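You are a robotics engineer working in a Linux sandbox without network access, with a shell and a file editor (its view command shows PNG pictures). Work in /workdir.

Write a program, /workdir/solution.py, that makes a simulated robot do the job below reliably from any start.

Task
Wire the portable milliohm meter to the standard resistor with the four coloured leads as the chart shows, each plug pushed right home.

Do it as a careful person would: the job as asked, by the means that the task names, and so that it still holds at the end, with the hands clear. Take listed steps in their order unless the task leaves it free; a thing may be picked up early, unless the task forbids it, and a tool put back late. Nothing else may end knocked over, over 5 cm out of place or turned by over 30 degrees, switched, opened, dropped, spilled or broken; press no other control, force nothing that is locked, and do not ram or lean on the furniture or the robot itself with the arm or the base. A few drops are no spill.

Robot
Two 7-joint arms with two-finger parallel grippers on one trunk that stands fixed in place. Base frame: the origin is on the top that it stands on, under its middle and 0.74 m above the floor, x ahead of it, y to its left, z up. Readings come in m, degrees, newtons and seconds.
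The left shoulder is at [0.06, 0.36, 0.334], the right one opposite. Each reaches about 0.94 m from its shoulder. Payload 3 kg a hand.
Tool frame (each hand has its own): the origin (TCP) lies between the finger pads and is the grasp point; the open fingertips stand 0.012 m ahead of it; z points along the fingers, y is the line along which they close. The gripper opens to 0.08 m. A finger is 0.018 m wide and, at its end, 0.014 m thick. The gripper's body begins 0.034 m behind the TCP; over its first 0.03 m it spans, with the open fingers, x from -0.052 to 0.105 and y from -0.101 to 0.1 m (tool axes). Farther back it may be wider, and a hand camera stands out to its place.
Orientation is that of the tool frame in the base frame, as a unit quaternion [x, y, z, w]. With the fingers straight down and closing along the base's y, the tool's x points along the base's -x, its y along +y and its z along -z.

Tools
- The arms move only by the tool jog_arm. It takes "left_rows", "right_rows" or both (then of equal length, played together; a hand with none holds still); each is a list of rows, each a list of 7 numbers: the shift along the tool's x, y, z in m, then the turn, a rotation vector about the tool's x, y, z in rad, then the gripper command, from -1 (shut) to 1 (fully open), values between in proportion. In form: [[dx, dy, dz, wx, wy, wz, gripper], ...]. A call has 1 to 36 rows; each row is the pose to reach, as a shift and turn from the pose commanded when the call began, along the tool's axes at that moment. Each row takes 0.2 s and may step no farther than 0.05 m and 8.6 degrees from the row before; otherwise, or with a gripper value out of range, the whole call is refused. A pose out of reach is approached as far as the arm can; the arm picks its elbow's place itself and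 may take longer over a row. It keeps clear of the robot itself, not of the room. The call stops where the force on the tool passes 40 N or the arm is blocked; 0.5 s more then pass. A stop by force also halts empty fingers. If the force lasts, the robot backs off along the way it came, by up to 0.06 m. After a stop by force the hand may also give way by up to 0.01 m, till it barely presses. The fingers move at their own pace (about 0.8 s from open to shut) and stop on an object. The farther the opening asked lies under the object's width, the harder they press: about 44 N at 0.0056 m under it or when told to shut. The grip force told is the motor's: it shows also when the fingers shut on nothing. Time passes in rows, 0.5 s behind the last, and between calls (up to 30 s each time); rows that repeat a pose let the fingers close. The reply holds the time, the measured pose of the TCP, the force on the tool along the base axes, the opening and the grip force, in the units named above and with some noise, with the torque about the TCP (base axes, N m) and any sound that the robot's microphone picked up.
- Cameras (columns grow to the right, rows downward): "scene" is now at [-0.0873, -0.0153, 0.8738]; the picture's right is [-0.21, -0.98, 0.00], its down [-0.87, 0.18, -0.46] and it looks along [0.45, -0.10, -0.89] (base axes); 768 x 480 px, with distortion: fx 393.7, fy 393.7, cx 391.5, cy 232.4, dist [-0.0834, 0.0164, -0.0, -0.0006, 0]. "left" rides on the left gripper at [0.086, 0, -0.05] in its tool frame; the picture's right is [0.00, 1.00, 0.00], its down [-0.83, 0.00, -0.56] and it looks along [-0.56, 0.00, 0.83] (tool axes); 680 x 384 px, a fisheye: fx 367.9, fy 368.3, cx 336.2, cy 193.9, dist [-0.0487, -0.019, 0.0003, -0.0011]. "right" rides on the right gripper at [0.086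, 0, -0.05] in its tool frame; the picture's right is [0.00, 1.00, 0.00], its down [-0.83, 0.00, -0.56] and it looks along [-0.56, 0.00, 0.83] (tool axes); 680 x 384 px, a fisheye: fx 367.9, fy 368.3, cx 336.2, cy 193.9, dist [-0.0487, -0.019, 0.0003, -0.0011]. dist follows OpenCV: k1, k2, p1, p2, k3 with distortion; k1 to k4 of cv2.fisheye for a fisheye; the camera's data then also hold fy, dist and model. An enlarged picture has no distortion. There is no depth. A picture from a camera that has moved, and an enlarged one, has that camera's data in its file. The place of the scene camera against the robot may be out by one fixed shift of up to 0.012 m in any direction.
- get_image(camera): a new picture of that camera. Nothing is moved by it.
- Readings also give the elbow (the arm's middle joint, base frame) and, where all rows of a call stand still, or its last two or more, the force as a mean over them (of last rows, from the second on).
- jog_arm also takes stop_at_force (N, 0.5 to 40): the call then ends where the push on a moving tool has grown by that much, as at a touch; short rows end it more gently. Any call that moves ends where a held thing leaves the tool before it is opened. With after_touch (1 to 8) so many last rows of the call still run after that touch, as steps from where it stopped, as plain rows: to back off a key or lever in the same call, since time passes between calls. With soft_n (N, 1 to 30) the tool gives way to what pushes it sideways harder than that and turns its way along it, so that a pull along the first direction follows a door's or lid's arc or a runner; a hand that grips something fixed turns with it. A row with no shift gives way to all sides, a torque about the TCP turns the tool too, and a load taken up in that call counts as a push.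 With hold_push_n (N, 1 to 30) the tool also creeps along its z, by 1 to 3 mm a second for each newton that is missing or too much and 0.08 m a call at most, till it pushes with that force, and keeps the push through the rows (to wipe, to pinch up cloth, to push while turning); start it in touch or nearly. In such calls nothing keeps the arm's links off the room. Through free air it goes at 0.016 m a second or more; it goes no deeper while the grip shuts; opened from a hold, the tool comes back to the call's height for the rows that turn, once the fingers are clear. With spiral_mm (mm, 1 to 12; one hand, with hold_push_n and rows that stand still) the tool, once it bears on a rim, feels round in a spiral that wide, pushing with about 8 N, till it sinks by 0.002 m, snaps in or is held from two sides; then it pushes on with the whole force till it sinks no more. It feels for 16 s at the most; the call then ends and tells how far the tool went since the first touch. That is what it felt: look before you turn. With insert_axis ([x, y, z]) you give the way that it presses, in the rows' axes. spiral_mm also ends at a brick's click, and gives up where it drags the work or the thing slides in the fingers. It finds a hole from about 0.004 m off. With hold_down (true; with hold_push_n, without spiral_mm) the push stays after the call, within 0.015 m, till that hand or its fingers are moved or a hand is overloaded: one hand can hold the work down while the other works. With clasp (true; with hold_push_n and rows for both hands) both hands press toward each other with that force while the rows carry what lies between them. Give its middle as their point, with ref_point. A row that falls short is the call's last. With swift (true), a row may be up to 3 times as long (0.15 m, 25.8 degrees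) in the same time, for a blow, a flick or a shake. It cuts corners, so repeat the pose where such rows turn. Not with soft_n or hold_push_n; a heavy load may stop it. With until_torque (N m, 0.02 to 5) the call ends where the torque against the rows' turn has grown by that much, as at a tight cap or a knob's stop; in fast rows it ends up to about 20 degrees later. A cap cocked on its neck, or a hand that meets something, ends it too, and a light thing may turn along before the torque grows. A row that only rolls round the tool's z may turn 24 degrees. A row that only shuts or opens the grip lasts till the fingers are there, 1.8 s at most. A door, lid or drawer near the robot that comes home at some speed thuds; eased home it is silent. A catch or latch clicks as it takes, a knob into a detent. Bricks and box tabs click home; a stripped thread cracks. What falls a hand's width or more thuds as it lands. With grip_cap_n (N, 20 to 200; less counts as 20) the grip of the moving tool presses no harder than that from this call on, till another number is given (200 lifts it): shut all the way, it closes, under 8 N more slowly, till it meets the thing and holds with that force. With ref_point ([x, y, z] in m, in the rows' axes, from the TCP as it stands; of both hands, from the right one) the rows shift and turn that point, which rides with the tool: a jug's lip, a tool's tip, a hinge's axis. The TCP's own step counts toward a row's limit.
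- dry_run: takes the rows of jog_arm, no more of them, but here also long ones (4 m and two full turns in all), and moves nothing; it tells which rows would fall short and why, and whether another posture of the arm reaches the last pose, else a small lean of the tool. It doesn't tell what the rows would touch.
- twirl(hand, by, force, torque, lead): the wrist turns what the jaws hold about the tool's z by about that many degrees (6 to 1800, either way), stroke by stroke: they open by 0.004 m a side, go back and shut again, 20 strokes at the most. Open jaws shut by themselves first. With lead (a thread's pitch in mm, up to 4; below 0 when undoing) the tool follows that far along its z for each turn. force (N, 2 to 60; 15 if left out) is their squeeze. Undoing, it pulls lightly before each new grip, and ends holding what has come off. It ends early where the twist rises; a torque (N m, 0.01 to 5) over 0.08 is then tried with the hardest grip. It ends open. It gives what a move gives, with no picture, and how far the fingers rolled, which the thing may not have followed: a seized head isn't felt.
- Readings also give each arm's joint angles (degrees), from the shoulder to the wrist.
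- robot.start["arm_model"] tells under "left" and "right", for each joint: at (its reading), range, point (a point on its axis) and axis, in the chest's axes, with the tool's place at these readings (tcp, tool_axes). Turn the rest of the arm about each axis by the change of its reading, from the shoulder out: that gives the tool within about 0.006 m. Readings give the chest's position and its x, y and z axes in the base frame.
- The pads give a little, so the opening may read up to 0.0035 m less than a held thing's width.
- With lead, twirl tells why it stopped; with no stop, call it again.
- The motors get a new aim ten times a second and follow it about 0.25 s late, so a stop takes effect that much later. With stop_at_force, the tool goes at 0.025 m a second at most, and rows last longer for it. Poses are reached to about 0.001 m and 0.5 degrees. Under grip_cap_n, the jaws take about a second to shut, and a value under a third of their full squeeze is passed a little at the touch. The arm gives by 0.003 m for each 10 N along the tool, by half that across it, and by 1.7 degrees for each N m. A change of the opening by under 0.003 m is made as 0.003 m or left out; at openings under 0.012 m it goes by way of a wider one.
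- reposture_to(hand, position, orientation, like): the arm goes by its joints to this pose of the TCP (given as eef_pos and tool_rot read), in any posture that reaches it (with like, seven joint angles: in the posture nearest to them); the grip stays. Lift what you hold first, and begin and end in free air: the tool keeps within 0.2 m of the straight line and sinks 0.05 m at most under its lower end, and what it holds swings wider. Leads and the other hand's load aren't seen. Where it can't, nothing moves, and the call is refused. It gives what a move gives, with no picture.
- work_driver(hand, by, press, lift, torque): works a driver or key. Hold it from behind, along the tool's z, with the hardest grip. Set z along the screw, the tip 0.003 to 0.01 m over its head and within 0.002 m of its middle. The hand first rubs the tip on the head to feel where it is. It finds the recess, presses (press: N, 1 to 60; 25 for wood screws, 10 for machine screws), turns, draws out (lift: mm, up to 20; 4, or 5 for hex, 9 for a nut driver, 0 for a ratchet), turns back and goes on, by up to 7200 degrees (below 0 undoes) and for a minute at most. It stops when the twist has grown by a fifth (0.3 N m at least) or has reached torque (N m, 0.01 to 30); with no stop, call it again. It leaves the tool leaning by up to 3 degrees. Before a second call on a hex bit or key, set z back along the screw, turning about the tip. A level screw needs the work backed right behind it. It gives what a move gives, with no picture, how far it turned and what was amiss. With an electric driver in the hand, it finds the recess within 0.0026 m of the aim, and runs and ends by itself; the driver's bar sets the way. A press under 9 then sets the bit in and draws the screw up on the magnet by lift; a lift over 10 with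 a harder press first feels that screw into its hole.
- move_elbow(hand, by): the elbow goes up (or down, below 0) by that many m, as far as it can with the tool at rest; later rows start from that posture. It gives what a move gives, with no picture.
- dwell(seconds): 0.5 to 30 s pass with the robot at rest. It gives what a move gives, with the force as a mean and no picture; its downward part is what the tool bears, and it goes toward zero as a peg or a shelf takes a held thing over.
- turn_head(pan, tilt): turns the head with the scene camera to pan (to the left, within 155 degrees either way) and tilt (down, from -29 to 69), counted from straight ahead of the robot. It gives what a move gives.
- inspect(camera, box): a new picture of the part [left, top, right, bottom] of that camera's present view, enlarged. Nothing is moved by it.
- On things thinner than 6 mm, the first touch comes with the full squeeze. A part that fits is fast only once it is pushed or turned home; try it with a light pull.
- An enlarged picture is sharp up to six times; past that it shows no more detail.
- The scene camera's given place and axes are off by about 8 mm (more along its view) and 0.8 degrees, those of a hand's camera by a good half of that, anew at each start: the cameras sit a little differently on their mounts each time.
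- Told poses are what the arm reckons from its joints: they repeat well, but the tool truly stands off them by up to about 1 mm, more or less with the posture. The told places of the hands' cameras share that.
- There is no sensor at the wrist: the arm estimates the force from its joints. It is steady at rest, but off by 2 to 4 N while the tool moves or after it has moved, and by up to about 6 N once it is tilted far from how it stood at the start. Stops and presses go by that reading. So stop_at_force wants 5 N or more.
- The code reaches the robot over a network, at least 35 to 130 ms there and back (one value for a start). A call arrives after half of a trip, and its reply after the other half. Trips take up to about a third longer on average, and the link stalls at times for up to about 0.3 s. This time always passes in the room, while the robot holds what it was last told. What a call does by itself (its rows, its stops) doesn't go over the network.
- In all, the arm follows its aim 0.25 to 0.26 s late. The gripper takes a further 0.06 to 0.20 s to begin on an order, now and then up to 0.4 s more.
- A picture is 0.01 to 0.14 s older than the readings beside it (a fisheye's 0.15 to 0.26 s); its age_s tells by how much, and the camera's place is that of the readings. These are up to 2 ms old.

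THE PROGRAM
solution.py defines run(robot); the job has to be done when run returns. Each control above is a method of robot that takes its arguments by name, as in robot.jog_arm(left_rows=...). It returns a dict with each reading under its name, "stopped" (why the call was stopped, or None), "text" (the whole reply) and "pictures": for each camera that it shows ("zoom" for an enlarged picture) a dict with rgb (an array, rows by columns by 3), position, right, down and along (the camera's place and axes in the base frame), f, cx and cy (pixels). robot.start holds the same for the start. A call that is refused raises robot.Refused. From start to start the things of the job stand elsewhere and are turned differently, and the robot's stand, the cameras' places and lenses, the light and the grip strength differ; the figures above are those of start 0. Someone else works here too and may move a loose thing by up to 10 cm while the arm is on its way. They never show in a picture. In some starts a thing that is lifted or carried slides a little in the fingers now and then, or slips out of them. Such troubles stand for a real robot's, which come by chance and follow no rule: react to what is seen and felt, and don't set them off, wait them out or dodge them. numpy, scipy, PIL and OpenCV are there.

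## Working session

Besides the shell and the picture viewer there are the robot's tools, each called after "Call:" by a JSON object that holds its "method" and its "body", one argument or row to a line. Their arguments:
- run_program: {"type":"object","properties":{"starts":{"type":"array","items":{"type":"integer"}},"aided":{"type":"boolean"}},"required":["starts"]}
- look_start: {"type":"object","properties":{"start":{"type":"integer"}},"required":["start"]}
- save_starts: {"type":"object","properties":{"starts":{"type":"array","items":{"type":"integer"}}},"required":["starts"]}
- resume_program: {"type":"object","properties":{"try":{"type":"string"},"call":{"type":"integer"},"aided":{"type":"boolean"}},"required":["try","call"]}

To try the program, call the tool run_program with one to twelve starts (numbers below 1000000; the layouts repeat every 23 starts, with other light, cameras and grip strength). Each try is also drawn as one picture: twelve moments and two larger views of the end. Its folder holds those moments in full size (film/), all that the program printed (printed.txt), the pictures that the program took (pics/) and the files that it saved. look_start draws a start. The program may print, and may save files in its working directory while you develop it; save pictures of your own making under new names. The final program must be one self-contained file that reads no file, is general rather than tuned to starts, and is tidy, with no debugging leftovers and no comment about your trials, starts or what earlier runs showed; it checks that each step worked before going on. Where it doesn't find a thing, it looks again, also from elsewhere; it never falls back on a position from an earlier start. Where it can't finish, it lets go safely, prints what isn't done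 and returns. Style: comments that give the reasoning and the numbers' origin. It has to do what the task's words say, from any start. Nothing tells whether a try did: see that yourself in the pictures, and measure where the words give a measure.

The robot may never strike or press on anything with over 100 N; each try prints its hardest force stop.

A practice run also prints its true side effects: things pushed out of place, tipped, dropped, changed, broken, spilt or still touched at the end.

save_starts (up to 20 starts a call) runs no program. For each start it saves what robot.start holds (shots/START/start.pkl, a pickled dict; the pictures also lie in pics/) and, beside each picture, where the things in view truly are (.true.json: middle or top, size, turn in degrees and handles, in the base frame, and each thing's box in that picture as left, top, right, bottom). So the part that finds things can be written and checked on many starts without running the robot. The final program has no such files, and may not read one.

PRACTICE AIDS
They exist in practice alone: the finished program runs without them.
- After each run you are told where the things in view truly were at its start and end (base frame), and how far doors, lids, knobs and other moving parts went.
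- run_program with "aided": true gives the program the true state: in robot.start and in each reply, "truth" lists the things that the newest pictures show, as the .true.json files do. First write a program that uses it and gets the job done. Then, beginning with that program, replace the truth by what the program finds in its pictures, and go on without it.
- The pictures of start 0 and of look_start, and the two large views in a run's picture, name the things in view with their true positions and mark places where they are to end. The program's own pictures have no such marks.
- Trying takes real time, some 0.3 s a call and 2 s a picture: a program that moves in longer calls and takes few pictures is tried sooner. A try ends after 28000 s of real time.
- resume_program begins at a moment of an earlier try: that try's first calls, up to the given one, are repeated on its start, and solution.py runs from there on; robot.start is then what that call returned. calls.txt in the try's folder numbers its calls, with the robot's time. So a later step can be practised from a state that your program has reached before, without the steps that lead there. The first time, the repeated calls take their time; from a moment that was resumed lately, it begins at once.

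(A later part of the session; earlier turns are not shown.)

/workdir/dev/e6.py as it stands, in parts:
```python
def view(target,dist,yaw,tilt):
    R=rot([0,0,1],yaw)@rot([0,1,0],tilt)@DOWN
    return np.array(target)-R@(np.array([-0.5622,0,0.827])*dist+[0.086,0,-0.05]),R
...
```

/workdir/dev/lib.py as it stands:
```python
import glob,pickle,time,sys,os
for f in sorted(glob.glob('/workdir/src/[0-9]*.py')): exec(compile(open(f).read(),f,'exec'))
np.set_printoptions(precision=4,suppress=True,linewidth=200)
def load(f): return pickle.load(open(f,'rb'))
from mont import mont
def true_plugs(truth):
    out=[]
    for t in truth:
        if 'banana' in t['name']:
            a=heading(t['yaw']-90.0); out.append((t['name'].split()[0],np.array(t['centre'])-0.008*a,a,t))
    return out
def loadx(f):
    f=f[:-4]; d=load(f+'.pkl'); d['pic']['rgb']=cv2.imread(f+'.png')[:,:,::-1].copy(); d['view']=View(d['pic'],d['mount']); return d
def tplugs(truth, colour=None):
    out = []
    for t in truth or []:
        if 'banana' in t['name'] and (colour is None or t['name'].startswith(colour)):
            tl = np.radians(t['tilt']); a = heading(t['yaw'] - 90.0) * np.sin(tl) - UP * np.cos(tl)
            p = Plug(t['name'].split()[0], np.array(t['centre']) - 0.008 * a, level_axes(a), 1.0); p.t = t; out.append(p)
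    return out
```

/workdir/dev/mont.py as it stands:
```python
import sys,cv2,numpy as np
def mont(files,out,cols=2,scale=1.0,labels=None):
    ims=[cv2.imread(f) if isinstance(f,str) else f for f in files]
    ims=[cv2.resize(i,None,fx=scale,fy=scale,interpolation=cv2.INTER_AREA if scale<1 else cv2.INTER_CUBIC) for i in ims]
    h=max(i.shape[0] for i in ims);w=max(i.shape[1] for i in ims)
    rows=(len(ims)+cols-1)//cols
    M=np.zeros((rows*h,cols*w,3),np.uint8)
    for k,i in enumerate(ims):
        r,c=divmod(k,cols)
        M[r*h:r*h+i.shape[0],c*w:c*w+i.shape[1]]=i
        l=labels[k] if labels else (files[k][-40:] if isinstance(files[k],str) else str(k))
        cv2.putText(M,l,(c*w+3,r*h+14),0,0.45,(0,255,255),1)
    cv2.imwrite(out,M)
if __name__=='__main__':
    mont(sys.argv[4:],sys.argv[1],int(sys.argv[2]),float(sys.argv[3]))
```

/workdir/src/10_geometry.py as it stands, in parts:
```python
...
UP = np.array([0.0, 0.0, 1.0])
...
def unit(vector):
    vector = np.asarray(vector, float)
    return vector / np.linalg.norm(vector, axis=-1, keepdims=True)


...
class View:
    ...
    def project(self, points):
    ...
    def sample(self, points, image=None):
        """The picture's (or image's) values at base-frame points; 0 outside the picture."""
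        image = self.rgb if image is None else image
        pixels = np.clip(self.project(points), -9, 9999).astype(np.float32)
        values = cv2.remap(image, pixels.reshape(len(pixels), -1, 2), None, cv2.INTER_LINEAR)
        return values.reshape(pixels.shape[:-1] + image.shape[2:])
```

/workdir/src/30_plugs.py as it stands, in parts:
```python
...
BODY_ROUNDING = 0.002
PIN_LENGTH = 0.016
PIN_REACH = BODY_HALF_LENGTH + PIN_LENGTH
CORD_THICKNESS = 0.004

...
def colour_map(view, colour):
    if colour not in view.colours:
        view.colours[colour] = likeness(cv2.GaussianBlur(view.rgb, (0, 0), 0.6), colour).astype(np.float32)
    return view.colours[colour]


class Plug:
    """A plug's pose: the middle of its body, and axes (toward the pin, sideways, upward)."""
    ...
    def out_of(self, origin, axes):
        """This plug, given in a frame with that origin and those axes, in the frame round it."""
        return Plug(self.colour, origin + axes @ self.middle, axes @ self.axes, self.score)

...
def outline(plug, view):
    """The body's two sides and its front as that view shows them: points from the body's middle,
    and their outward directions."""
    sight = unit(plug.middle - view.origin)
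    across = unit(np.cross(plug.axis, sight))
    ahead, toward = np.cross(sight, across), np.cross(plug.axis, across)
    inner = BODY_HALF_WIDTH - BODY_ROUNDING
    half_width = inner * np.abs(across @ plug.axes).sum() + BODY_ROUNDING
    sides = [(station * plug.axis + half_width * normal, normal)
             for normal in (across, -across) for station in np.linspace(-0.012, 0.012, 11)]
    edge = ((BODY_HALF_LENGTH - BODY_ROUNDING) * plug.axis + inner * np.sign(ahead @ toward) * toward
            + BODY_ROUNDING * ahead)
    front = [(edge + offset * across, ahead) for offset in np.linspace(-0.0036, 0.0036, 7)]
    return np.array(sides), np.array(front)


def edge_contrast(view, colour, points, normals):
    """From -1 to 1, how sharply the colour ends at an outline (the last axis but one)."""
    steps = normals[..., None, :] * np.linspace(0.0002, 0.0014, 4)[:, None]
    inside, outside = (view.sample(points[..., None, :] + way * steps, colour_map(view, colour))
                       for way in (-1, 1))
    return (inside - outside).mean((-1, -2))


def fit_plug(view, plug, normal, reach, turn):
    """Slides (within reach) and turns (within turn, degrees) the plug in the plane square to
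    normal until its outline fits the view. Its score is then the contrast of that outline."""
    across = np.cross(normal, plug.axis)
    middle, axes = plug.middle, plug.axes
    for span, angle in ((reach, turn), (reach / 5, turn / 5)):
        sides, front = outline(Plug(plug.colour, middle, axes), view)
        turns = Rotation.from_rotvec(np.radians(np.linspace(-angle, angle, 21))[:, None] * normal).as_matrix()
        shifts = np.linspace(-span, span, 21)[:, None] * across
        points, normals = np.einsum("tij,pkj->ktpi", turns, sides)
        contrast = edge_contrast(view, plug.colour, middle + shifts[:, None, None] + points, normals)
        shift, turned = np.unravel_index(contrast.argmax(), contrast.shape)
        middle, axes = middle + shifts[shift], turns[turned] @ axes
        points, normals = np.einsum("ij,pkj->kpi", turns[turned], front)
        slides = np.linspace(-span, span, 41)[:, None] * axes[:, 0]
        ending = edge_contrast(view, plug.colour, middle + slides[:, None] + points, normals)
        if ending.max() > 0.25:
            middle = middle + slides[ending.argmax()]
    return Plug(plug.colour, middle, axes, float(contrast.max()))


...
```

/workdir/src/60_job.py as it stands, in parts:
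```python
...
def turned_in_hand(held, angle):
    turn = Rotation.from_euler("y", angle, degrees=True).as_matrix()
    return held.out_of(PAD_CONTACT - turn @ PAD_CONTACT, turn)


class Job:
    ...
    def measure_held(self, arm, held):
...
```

```bash
cd /workdir && grep -B14 -A6 "NO SNAP" runs/011_start0/printed.txt runs/011_start13/printed.txt -h | cut -c1-260; grep -B40 -A6 "NO SNAP" runs/011_start6/printed.txt | cut -c1-260; ls runs/011_start6 | grep "x2[5-9].*png" | tr '\n' ' '
```

```text
SEEN 39.9832484774883 42.483248477488296 0.5882232785224915 [ 2.7815  0.     -0.9388]
#45 plug_in/insp t=67.2 w=95 x045_left_plug_in
      T [0.344, 0.192, 0.014] -145 55 | [0.282, 0.072, 0.145] -160 0
SOCKET [0.2824 0.0721 0.0684] [array([-1.7363, -0.8419,  0.    ])]
#46 plug_in/jog_ t=69.2 w=100 l 6  [0.2914, 0.0713, 0.1175] F [-0.5, -1.2, 0.2] w 0.0109 q [54, 13, -14, 139, 31, 68, -163] 
#47 plug_in/jog_ t=70.5 w=105 l 8 {'stop_at_force': 7.0} [0.2906, 0.0707, 0.1131] F [-0.2, -0.5, 0.8] w 0.0109 q [56, 14, -16, 139, 32, 68, -164] ["stopped in row 4 (left hand): the force on the tool changed by as much as was asked; the commanded pose now lies
LEFT [ 0.0561 -0.5436 17.4946]
#48 plug_in/jog_ t=75.2 w=118 l 2 {'hold_push_n': 12, 'spiral_mm': 5} [0.2939, 0.0713, 0.1037] F [0.7, -1.4, 0.5] w 0.0109 q [56, 16, -16, 138, 32, 67, -164] ['the left tool went since the first touch: [0.0028, 0.0005, -0.0094]', 'stopped in row 2 (left hand):
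LEFT spiral [3.3561 0.0564 8.0946]
#49 plug_in/jog_ t=76.9 w=124 l 6 {'hold_push_n': 30} [0.2943, 0.0709, 0.1025] F [-5.5, 3.7, 28.3] w 0.0109 q [56, 16, -15, 137, 32, 68, -164] 
LEFT push [ 3.7561 -0.3436  6.8946]
#50 plug_in/jog_ t=78.7 w=127 l 6 {'hold_push_n': 30} [0.2943, 0.0708, 0.1024] F [-5.3, 4.0, 28.2] w 0.0109 q [56, 16, -15, 137, 32, 68, -164] 
LEFT push [ 3.7561 -0.4436  6.7946]
#51 plug_in/jog_ t=79.4 w=129 l 1  [0.2943, 0.0711, 0.1024] F [-2.4, 1.9, 12.1] w 0.0109 q [55, 16, -15, 137, 32, 68, -164] 
NO SNAP
#52 let_go/jog_ t=81.0 w=132 l 2  [0.2943, 0.0711, 0.1024] F [0.8, -0.4, 0.4] w 0.022 q [55, 16, -15, 137, 32, 68, -164] 
#53 let_go/jog_ t=83.3 w=134 l 5  [0.3206, 0.0726, 0.2779] F [-0.2, -1.8, -0.4] w 0.022 q [52, -2, -16, 130, 23, 89, -153] 
#54 plug_in/insp t=83.3 w=135 x054_right_plug_in
      T [0.327, 0.199, 0.014] -123 54 | [0.282, 0.072, 0.081] 179 1
#55 plug_in/jog_ t=84.5 w=136 r 3  [0.3541, -0.1255, 0.2794] F [-0.9, -2.6, 0.6] w 0.08 q [-21, 5, 24, 152, 78, 104, 24] 
#56 rest/repo t=87.0 w=138 r 0  [0.3859, -0.5123, 0.3342] F [0.4, 1.4, -0.6] w 0.08 q [-26, -20, 1, 137, 0, 83, 0] 
--
SEEN 39.96725150342952 46.46725150342952 0.5340856909751892 [ 5.6603 -0.     -0.5812]
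#173 plug_in/insp t=244.4 w=371 x173_right_plug_in
      T [0.331, -0.38, 0.008] -72 73 | [0.351, -0.2, 0.141] -180 7
SOCKET [ 0.3473 -0.2008  0.0684] [array([-0.5587, -1.0821,  0.    ])]
#174 plug_in/jog_ t=246.2 w=376 r 5  [0.3581, -0.2019, 0.1232] F [0.8, 0.1, -1.3] w 0.0109 q [62, 18, -42, 136, 25, 78, -179] 
#175 plug_in/jog_ t=248.2 w=383 r 8 {'stop_at_force': 7.0} [0.359, -0.2011, 0.1089] F [1.2, 1.1, -5.1] w 0.0109 q [61, 20, -40, 136, 26, 77, -180] ["stopped in row 7 (right hand): the force on the tool changed by as much as was asked; the commanded pose now li
LEFT [0.4372 0.8165 7.7806]
#176 plug_in/jog_ t=249.9 w=389 r 6 {'hold_push_n': 30} [0.3602, -0.2008, 0.1029] F [-4.0, 0.0, 28.6] w 0.0109 q [60, 22, -39, 135, 27, 77, -181] 
LEFT push [1.6372 1.1165 1.7806]
#177 plug_in/jog_ t=251.7 w=393 r 6 {'hold_push_n': 30} [0.3603, -0.2008, 0.1024] F [-4.4, 0.0, 29.2] w 0.0109 q [60, 22, -39, 135, 27, 77, -181] 
LEFT push [1.7372 1.1165 1.2806]
#178 plug_in/jog_ t=253.5 w=398 r 6 {'hold_push_n': 30} [0.3603, -0.2009, 0.1024] F [-2.1, -0.2, 29.5] w 0.0109 q [60, 22, -39, 135, 27, 77, -181] 
LEFT push [1.7372 1.0165 1.2806]
#179 plug_in/jog_ t=254.3 w=402 r 1  [0.3599, -0.201, 0.1025] F [1.5, 1.8, 8.5] w 0.0109 q [60, 22, -39, 136, 27, 77, -181] 
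NO SNAP
#180 let_go/jog_ t=255.9 w=404 r 2  [0.3599, -0.2011, 0.1024] F [-0.3, -0.7, -0.6] w 0.0221 q [60, 22, -39, 136, 27, 76, -181] 
#181 let_go/jog_ t=257.6 w=406 r 5  [0.3876, -0.2019, 0.2768] F [0.9, 1.0, -1.6] w 0.0221 q [59, 1, -41, 127, 13, 97, -166] 
#182 plug_in/insp t=257.6 w=407 x182_left_plug_in
      T [0.332, -0.379, 0.008] -75 75 | [0.348, -0.2, 0.079] -180 2
#183 plug_in/jog_ t=258.9 w=408 l 3  [0.3599, -0.009, 0.2908] F [3.0, -1.1, -1.0] w 0.0796 q [-64, 43, 94, 154, 106, 47, 9] 
#184 rest/repo t=262.5 w=410 l 0  [0.3858, 0.512, 0.3343] F [1.8, -0.2, 0.1] w 0.0796 q [-26, -20, 1, 137, 0, 83, 0] 
      T [0.326, 0.249, 0.006] -105 90 | [0.282, 0.067, 0.075] -179 1
PRE [0.324  0.2401 0.006 ] -105.44000000000001 0.889879584312439
#263 grasp/jog_ t=388.3 w=625 l 1  [0.3211, 0.2279, 0.0337] F [3.8, -1.6, 1.3] w 0.0239 q [18, 16, 24, 160, -84, 50, -7] 
#264 grasp/jog_ t=389.8 w=626 l 4 {'stop_at_force': 8.0} [0.3203, 0.2271, 0.0169] F [1.6, -1.0, 0.5] w 0.0239 q [18, 20, 22, 159, -88, 50, -4] 
#265 grasp/jog_ t=391.0 w=630 l 2  [0.3202, 0.2271, 0.0169] F [1.6, -1.0, 0.5] w 0.011 q [18, 20, 22, 159, -88, 50, -4] 
===== red C1 left
#266 plug_in/jog_ t=394.8 w=643 l 15  [0.2195, 0.0588, 0.2528] F [0.5, 0.3, -1.4] w 0.011 q [56, -27, -5, 158, 27, 58, -120] 
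#267 plug_in/jog_ t=398.2 w=655 l 14  [0.3607, -0.1672, 0.2087] F [1.3, -0.1, -0.7] w 0.011 q [54, 37, -6, 86, 37, 93, -142] 
#268 plug_in/jog_ t=399.2 w=658 l 1  [0.3582, -0.1698, 0.1668] F [1.3, 0.6, 0.0] w 0.011 q [55, 40, -7, 86, 38, 90, -144] 
#269 post_watcher/repo t=401.1 w=664 r 0  [0.3479, -0.4613, 0.2709] F [-3.5, -1.3, 0.3] w 0.08 q [-50, 20, -1, 136, 47, 126, 18] 
#270 post_watcher/jog_ t=402.2 w=666 r 2  [0.3473, -0.4596, 0.1912] F [-1.8, -3.1, 1.2] w 0.08 q [-50, 32, 0, 132, 45, 120, 11] 
#271 measure_held/insp t=402.2 w=667 x271_right_measure_held
      T [0.348, -0.17, 0.141] -180 1 | [0.282, 0.067, 0.075] -179 0
SEEN 47.435171390478125 47.43517139047813 0.7066323757171631 [5.4392 0.     1.4499]
#272 plug_in/insp t=402.2 w=668 x272_left_plug_in
      T [0.348, -0.17, 0.141] -180 1 | [0.282, 0.067, 0.075] -179 0
SOCKET [ 0.3474 -0.1694  0.0684] [array([-1.2081, -1.1267,  0.    ])]
#273 plug_in/jog_ t=404.1 w=672 l 5  [0.3552, -0.1708, 0.1244] F [1.4, 0.1, 0.9] w 0.011 q [55, 44, -6, 87, 38, 87, -146] 
#274 plug_in/jog_ t=405.8 w=677 l 8 {'stop_at_force': 7.0} [0.3562, -0.1707, 0.117] F [1.1, 1.2, 0.8] w 0.011 q [54, 45, -6, 86, 38, 87, -146] ["stopped in row 5 (left hand): the force on the tool changed by as much as was asked; the commanded pose now lies on
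LEFT [ 0.5255 -0.1679 14.9815]
#275 plug_in/jog_ t=423.1 w=739 l 2 {'hold_push_n': 12, 'spiral_mm': 5} [0.3501, -0.1714, 0.1136] F [2.7, -2.6, 7.0] w 0.011 q [53, 44, -3, 87, 37, 85, -146] ['the left tool went since the first touch: [-0.0062, -0.0005, -0.0034]']
LEFT spiral [-5.5745 -0.8679 11.5815]
#276 plug_in/jog_ t=423.9 w=741 l 1  [0.3548, -0.1682, 0.1478] F [0.2, 2.1, -2.4] w 0.011 q [52, 42, -3, 87, 36, 88, -143] 
#277 plug_in/jog_ t=424.7 w=745 l 1  [0.3576, -0.1693, 0.1665] F [2.0, 1.1, -2.5] w 0.011 q [52, 40, -2, 87, 36, 89, -143] 
#278 measure_held/insp t=424.7 w=746 x278_right_measure_held
      T [0.343, -0.17, 0.144] -180 12 | [0.282, 0.067, 0.075] -178 0
SEEN 47.43517139047813 35.93517139047813 0.6895472407341003 [-3.5897 -0.      0.6911]
#279 plug_in/insp t=424.7 w=747 x279_left_plug_in
      T [0.343, -0.17, 0.144] -180 12 | [0.282, 0.067, 0.075] -178 0
SOCKET [ 0.3462 -0.1706  0.0684] [array([0.2022, 0.153 , 0.    ])]
#280 plug_in/jog_ t=426.7 w=754 l 5  [0.3556, -0.1708, 0.1222] F [0.1, 1.3, 0.8] w 0.011 q [57, 38, -5, 95, 33, 74, -144] 
#281 plug_in/jog_ t=428.3 w=760 l 8 {'stop_at_force': 7.0} [0.3551, -0.1707, 0.1161] F [1.6, 1.1, 0.4] w 0.011 q [57, 39, -5, 95, 33, 74, -144] ["stopped in row 5 (left hand): the force on the tool changed by as much as was asked; the commanded pose now lies o
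LEFT [ 0.4289 -0.3166 16.1398]
#282 plug_in/jog_ t=445.5 w=832 l 2 {'hold_push_n': 12, 'spiral_mm': 5} [0.3507, -0.1695, 0.1102] F [0.9, -1.0, 5.6] w 0.011 q [55, 38, -2, 97, 33, 71, -143] ['the left tool went since the first touch: [-0.0046, 0.0014, -0.0061]']
LEFT spiral [-3.9711  0.8834 10.2398]
#283 plug_in/jog_ t=447.6 w=840 l 6 {'hold_push_n': 30} [0.3525, -0.1678, 0.0832] F [1.0, 0.1, -0.9] w 0.0112 q [54, 41, -2, 96, 33, 69, -144] ['stopped in row 6 (left hand): the force on the tool passed its limit at 40 N (the readings are from after the stop)
LEFT push [ -2.1711   2.5834 -16.7602]
#284 plug_in/jog_ t=449.4 w=848 l 6 {'hold_push_n': 30} [0.3526, -0.1679, 0.0831] F [-7.4, 11.4, 29.3] w 0.0112 q [54, 41, -2, 96, 33, 69, -144] 
LEFT push [ -2.0711   2.4834 -16.8602]
#285 plug_in/jog_ t=450.2 w=852 l 1  [0.3526, -0.1679, 0.0832] F [-4.1, 6.4, 16.7] w 0.0112 q [54, 41, -1, 96, 32, 69, -144] 
NO SNAP
#286 let_go/jog_ t=451.9 w=859 l 2  [0.353, -0.1676, 0.0832] F [0.8, 0.6, -0.7] w 0.0222 q [54, 41, -1, 96, 32, 69, -144] 
#287 let_go/jog_ t=453.6 w=867 l 5  [0.3761, -0.1663, 0.259] F [1.0, 1.5, -2.2] w 0.0222 q [52, 28, -2, 90, 29, 86, -136] 
#288 plug_in/insp t=453.6 w=868 x288_right_plug_in
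      T [0.4, -0.103, 0.024] 159 63 | [0.282, 0.067, 0.075] -178 0
#289 plug_in/jog_ t=454.9 w=869 r 3  [0.347, -0.46, 0.2711] F [-3.4, -3.2, 0.1] w 0.08 q [-50, 19, -2, 137, 47, 126, 18] 
#290 rest/repo t=456.9 w=871 r 0  [0.3869, -0.5122, 0.3343] F [-0.9, -0.2, -1.5] w 0.08 q [-26, -20, 1, 137, 0, 83, 0] 
x252_left_check_kit.png x253_left_check_kit.png x255_left_survey.png x257_left_survey.png x259_left_survey.png x262_left_grasp.png x271_right_measure_held.png x272_left_plug_in.png x278_right_measure_held.png x279_left_plug_in.png x288_right_plug_in.png x292_left_check_kit.png x293_left_check_kit.png 
```

```bash
cd /workdir && r=runs/011_start6; python3 dev/mont.py /tmp/m.png 4 0.65 $r/x252*.png $r/x253*.png $r/x262*.png $r/x271*.png $r/x272*.png runs/011_start0/x054*.png runs/011_start13/x182*.png runs/011_start13/x172*.png; grep -h "the left tool went\|the right tool went" runs/011_start*/printed.txt | sed 's/.*went since/went/' | cut -c1-250
```

```text
went the first touch: [0.0028, 0.0005, -0.0094]', 'stopped in row 2 (left hand): it sank and bears again, or is held from two sides; the commanded pose is now the measured one']
went the first touch: [0.001, 0.0007, -0.004]', 'stopped in row 2 (right hand): it sank and bears again, or is held from two sides; the commanded pose is now the measured one']
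went the first touch: [-0.0023, -0.0008, -0.0092]', 'stopped in row 2 (left hand): it sank and bears again, or is held from two sides; the commanded pose is now the measured one']
went the first touch: [0.0006, 0.0, -0.0051]', 'stopped in row 2 (right hand): it sank and bears again, or is held from two sides; the commanded pose is now the measured one']
went the first touch: [-0.0062, -0.0005, -0.0034]']
went the first touch: [-0.0046, 0.0014, -0.0061]']
went the first touch: [0.0004, 0.0002, -0.0052]', 'heard: snap', 'stopped in row 2 (left hand): it sank and bears again, or is held from two sides; the commanded pose is now the measured one']
```

View /tmp/m.png

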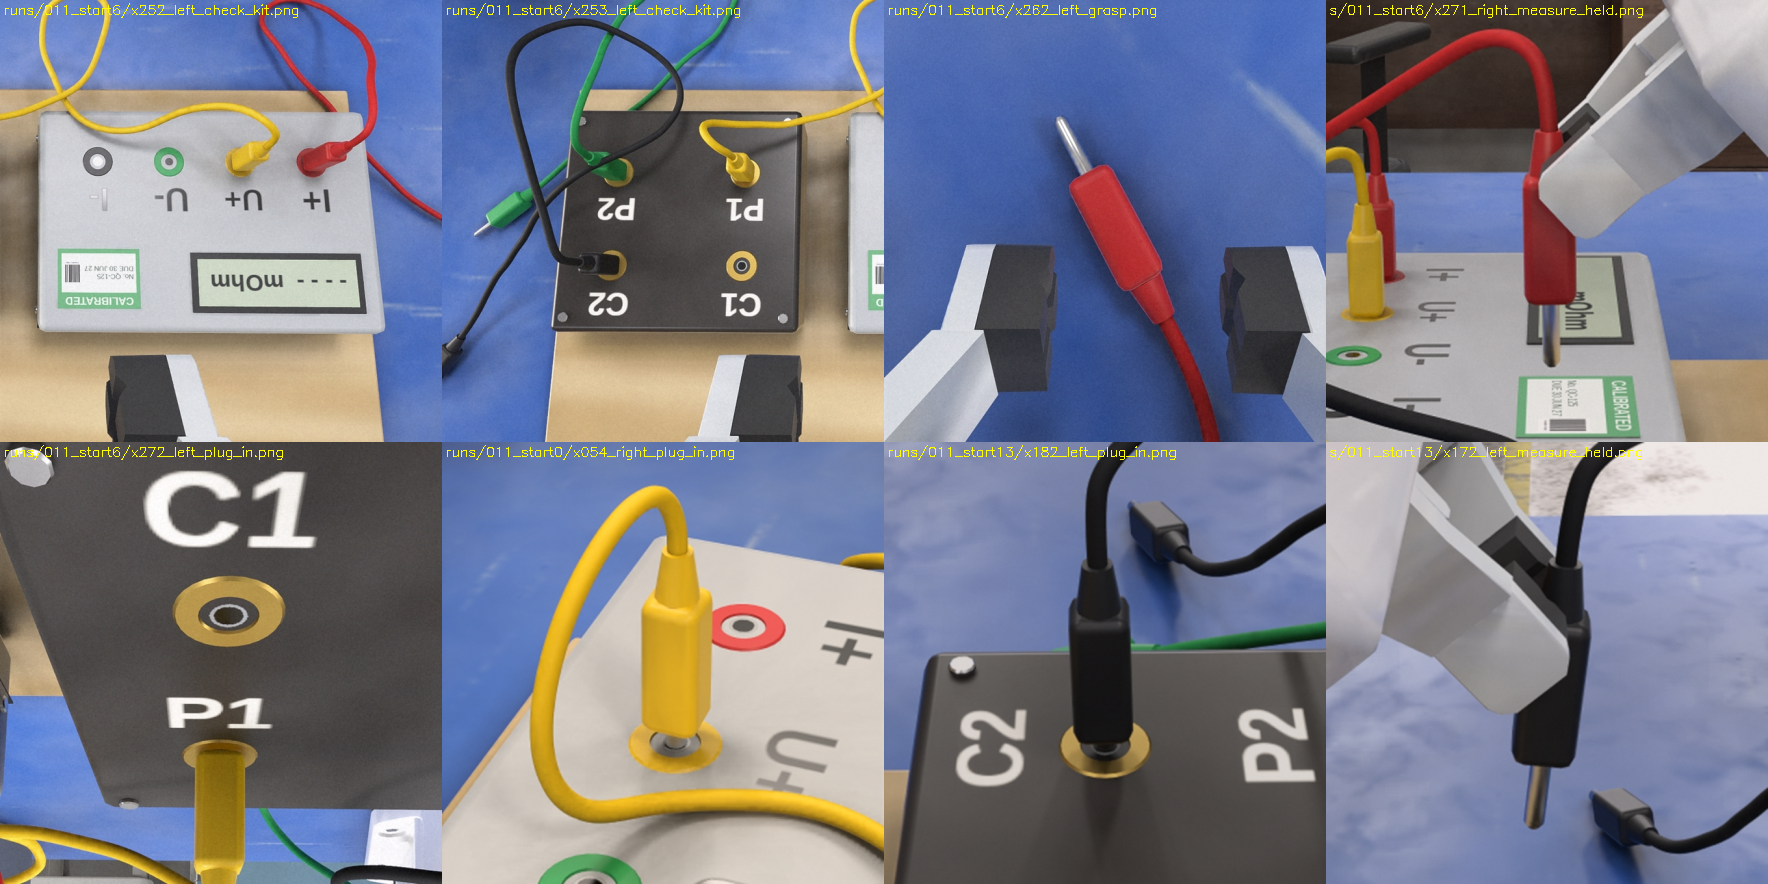

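```bash
cd /workdir && ls runs/011_start4/film; python3 dev/mont.py /tmp/m.png 2 1 $(ls runs/011_start4/film/* | tail -1) $(ls runs/011_start9/film/* | tail -1) $(ls runs/011_start4/x*right_survey.png | tail -2| head -1) $(ls runs/011_start9/x*right_survey.png | tail -2|head -1)
```

```text
00_0s.png
01_24s.png
02_51s.png
03_70s.png
04_92s.png
05_120s.png
06_147s.png
07_177s.png
08_223s.png
09_264s.png
10_333s.png
11_409s.png
```

View /tmp/m.png

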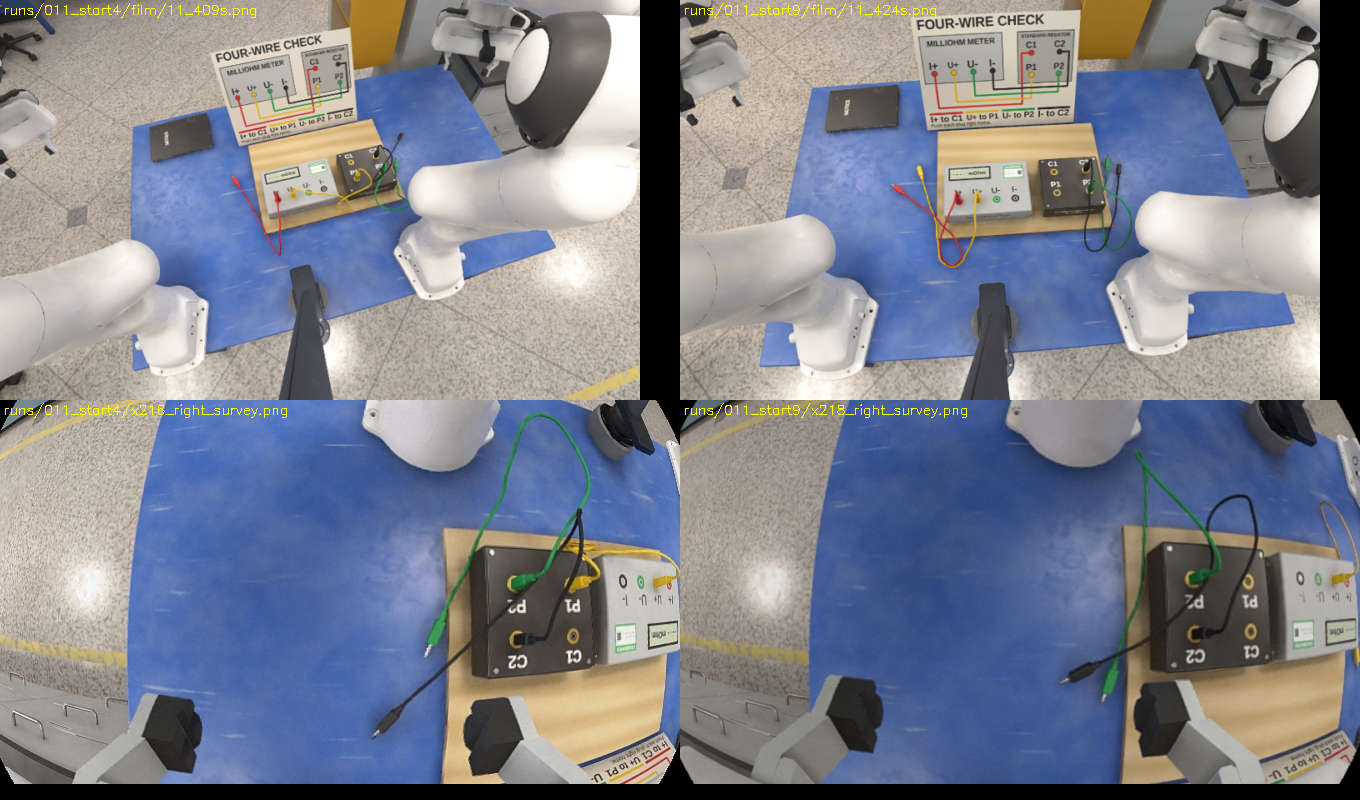

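```bash
cd /workdir && cat > dev/t10.py <<'E'
from lib import *
ims=[];L=[]
for f in sorted(glob.glob(sys.argv[1]+'/x*measure_held.png')):
    d=loadx(f); side='left' if '_right_' in f else 'right'; st=d['state']
    p=np.array(st[side+'_eef_pos']); R=Rotation.from_quat(st[side+'_tool_rot']).as_matrix()
    T=min(tplugs(d['truth']),key=lambda q:np.linalg.norm(q.middle-p))
    th=np.radians(40); ax=np.array([np.sin(th),0,np.cos(th)]); held=Plug(T.colour,[0.0007,0,0.0165],np.column_stack([ax,[0,-1,0],np.cross(ax,[0,-1,0])]))
    g=turned_in_hand(held,5).out_of(p,R); v=d['view']
    s=fit_plug(v,g,R[:,1],0.008,25.0)
    lean=unit(-R[:,2]*[1,1,0])
    a=np.degrees(np.arcsin(s.axis@lean))
    print(f[-40:],T.colour,T.t['tilt'],'%.1f'%a,'%.2f'%s.score,((s.middle+0.008*s.axis-T.t['centre'])@np.c_[lean,UP]*1000).round(1))
    im=v.rgb[:,:,::-1].astype(np.uint8).copy()
    sd,fr=outline(s,v)
    for q in v.project(np.r_[s.middle+sd[:,0],s.middle+fr[:,0],[s.tip]]): cv2.circle(im,tuple(int(round(x)) for x in q),2,(255,0,255),-1)
    c=v.project(s.middle+0.006*s.axis).astype(int)
    im=cv2.copyMakeBorder(im,300,300,300,300,0)[c[1]+50:c[1]+550,c[0]+180:c[0]+420]
    ims.append(im);L.append('%d %.1f'%(T.t['tilt'],a))
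mont(ims,'/tmp/m.png',11,0.72,L)
E
cd dev && python3 t10.py '../runs/011*'
```

```text
s/011_start0/x044_right_measure_held.png yellow 0 2.3 0.60 [-0.  -1.7]
ns/011_start0/x113_left_measure_held.png green 1 0.5 0.56 [ 1.4 -0.3]
ns/011_start0/x175_left_measure_held.png black 1 0.9 0.54 [ 1.7 -2.1]
s/011_start0/x245_right_measure_held.png red 7 6.7 0.56 [ 0.5 -1.8]
/011_start13/x044_right_measure_held.png yellow 1 0.7 0.60 [ 0.2 -1.3]
s/011_start13/x112_left_measure_held.png green 4 3.5 0.57 [-0.2 -1.7]
s/011_start13/x172_left_measure_held.png black 7 6.3 0.54 [-1.  -1.6]
/011_start13/x234_right_measure_held.png red 5 5.7 0.53 [ 0.6 -3.3]
s/011_start4/x044_right_measure_held.png yellow 1 0.4 0.57 [ 0.9 -0.4]
s/011_start4/x076_right_measure_held.png yellow 1 -2.7 0.46 [-0.2  0.2]
ns/011_start4/x118_left_measure_held.png green 0 0.4 0.60 [ 2.3 -0.2]
ns/011_start4/x179_left_measure_held.png black 1 0.7 0.59 [-0.9 -0.8]
s/011_start4/x241_right_measure_held.png red 1 0.4 0.56 [-0.  -0.8]
s/011_start6/x044_right_measure_held.png yellow 0 0.7 0.57 [ 0.8 -0.8]
s/011_start6/x076_right_measure_held.png yellow 1 -4.8 0.39 [-0.4 -1.5]
ns/011_start6/x117_left_measure_held.png green 1 0.1 0.56 [-1.2 -0.8]
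ns/011_start6/x178_left_measure_held.png black 1 -0.4 0.51 [-1.7 -1.7]
s/011_start6/x239_right_measure_held.png red 1 0.7 0.57 [ 1.2 -0.2]
s/011_start6/x271_right_measure_held.png red 1 0.4 0.72 [ 0.9 -1. ]
s/011_start6/x278_right_measure_held.png red 12 -11.5 0.68 [ 1.7 -0.3]
s/011_start9/x044_right_measure_held.png yellow 7 6.9 0.54 [0.7 0. ]
ns/011_start9/x130_left_measure_held.png green 1 0.0 0.59 [-0.8 -1.6]
ns/011_start9/x182_left_measure_held.png black 4 3.3 0.55 [-0.8 -0.5]
s/011_start9/x243_right_measure_held.png red 9 9.2 0.54 [ 1.4 -0.6]
```

View /tmp/m.png

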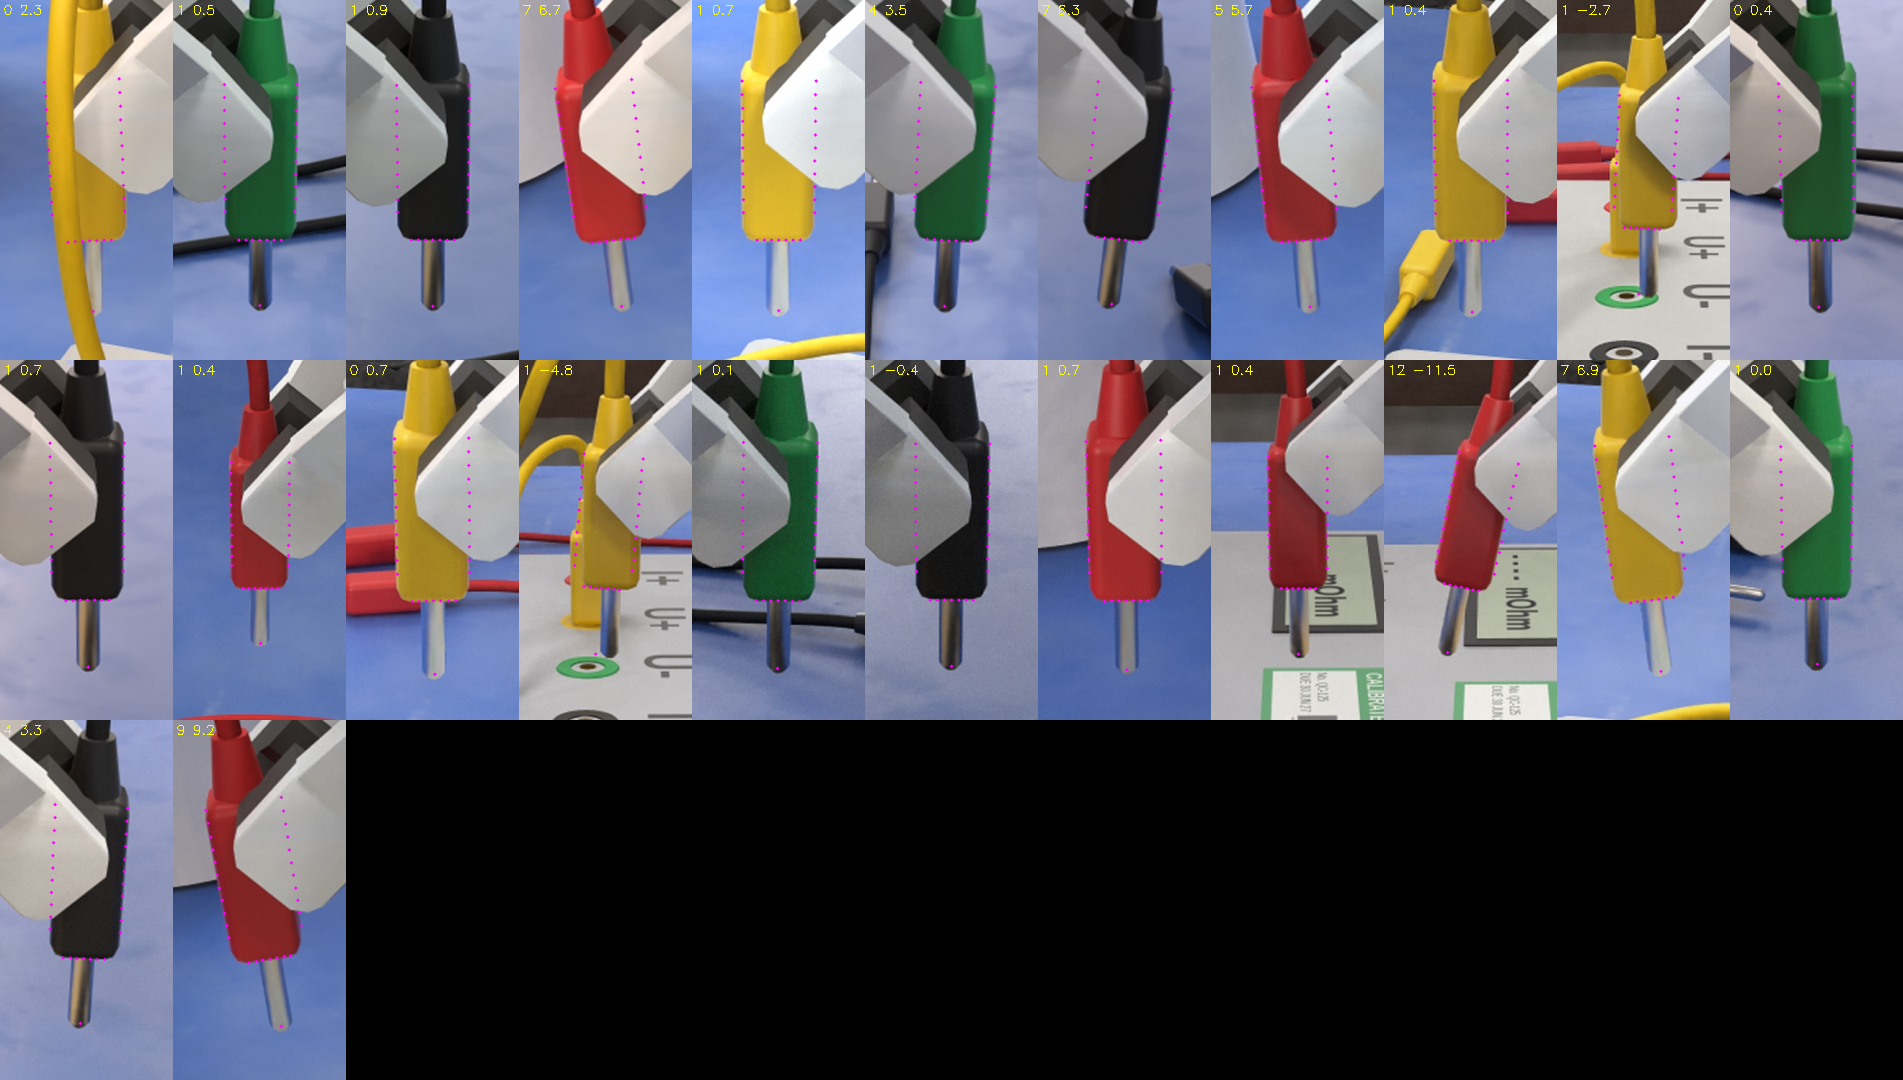

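```bash
cd /workdir && python3 - <<'E'
s=open('src/30_plugs.py').read()
s=s.replace('''    """The body's two sides and its front as that view shows them: points from the body's middle,
    and their outward directions."""''','''    """The sides of body and pin, and the body's front, as that view shows them: points from the
    body's middle, and their outward directions."""''')
s=s.replace('''    sides = [(station * plug.axis + half_width * normal, normal)
             for normal in (across, -across) for station in np.linspace(-0.012, 0.012, 11)]
''','''    profile = ([(station, half_width) for station in np.linspace(-0.012, 0.012, 11)]
               + [(station, PIN_RADIUS) for station in np.linspace(0.019, 0.029, 6)])
    sides = [(station * plug.axis + width * normal, normal)
             for normal in (across, -across) for station, width in profile]
''')
s=s.replace('PIN_LENGTH = 0.016\n','PIN_LENGTH = 0.016\nPIN_RADIUS = 0.002\n')
old=s[s.index('def edge_contrast'):s.index('def fit_plug')]
s=s.replace(old,'''def edge_contrast(view, colour, points, normals):
    """Up to 1, how well an outline (the last axis but one) follows an edge. Half of it is for the
    lead's colour ending there, half for any crisp step, as at the pin or before the lead's own cord."""
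    steps = normals[..., None, :] * np.linspace(0.00025, 0.0014, 4)[:, None]
    inside, outside = (points[..., None, :] + way * steps for way in (-1, 1))
    tinted = view.sample(inside, colour_map(view, colour)) - view.sample(outside, colour_map(view, colour))
    crisp = np.linalg.norm(view.sample(inside[..., 0, :]) - view.sample(outside[..., 0, :]), axis=-1)
    return 0.5 * (tinted.mean(-1) + crisp / (crisp + 20.0)).mean(-1)


''')
open('src/30_plugs.py','w').write(s)
E
cd dev && python3 t10.py '../runs/011*' | cut -c20-
```

```text
ight_measure_held.png yellow 0 1.3 0.45 [-0.1 -1.7]
left_measure_held.png green 1 0.5 0.50 [ 1.4 -0.4]
left_measure_held.png black 1 0.9 0.60 [ 1.6 -2.1]
ight_measure_held.png red 7 6.7 0.48 [ 0.5 -1.9]
ight_measure_held.png yellow 1 0.2 0.51 [ 0.1 -1.5]
left_measure_held.png green 4 3.5 0.51 [-0.1 -1.7]
left_measure_held.png black 7 6.8 0.60 [-0.6 -1.5]
ight_measure_held.png red 5 5.7 0.46 [ 0.6 -3.3]
ight_measure_held.png yellow 1 -0.1 0.48 [ 0.6 -0.5]
ight_measure_held.png yellow 1 0.3 0.40 [0.6 0.1]
left_measure_held.png green 0 -0.1 0.52 [ 2.1 -0.2]
left_measure_held.png black 1 0.7 0.62 [-0.7 -0.8]
ight_measure_held.png red 1 0.4 0.48 [-0.  -0.9]
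ight_measure_held.png yellow 0 0.7 0.49 [ 0.6 -0.9]
ight_measure_held.png yellow 1 -7.8 0.38 [-0.9 -1.5]
left_measure_held.png green 1 -0.4 0.51 [-1.3 -0.8]
left_measure_held.png black 1 -0.4 0.63 [-1.6 -1.5]
ight_measure_held.png red 1 0.7 0.51 [ 1.2 -0.2]
ight_measure_held.png red 1 0.9 0.59 [ 1.  -1.1]
ight_measure_held.png red 12 -11.5 0.59 [ 1.5 -0.3]
ight_measure_held.png yellow 7 6.9 0.48 [ 0.7 -0.1]
left_measure_held.png green 1 0.5 0.52 [-0.8 -1.7]
left_measure_held.png black 4 4.3 0.57 [-0.7 -0.4]
ight_measure_held.png red 9 9.2 0.48 [ 1.4 -0.6]
```

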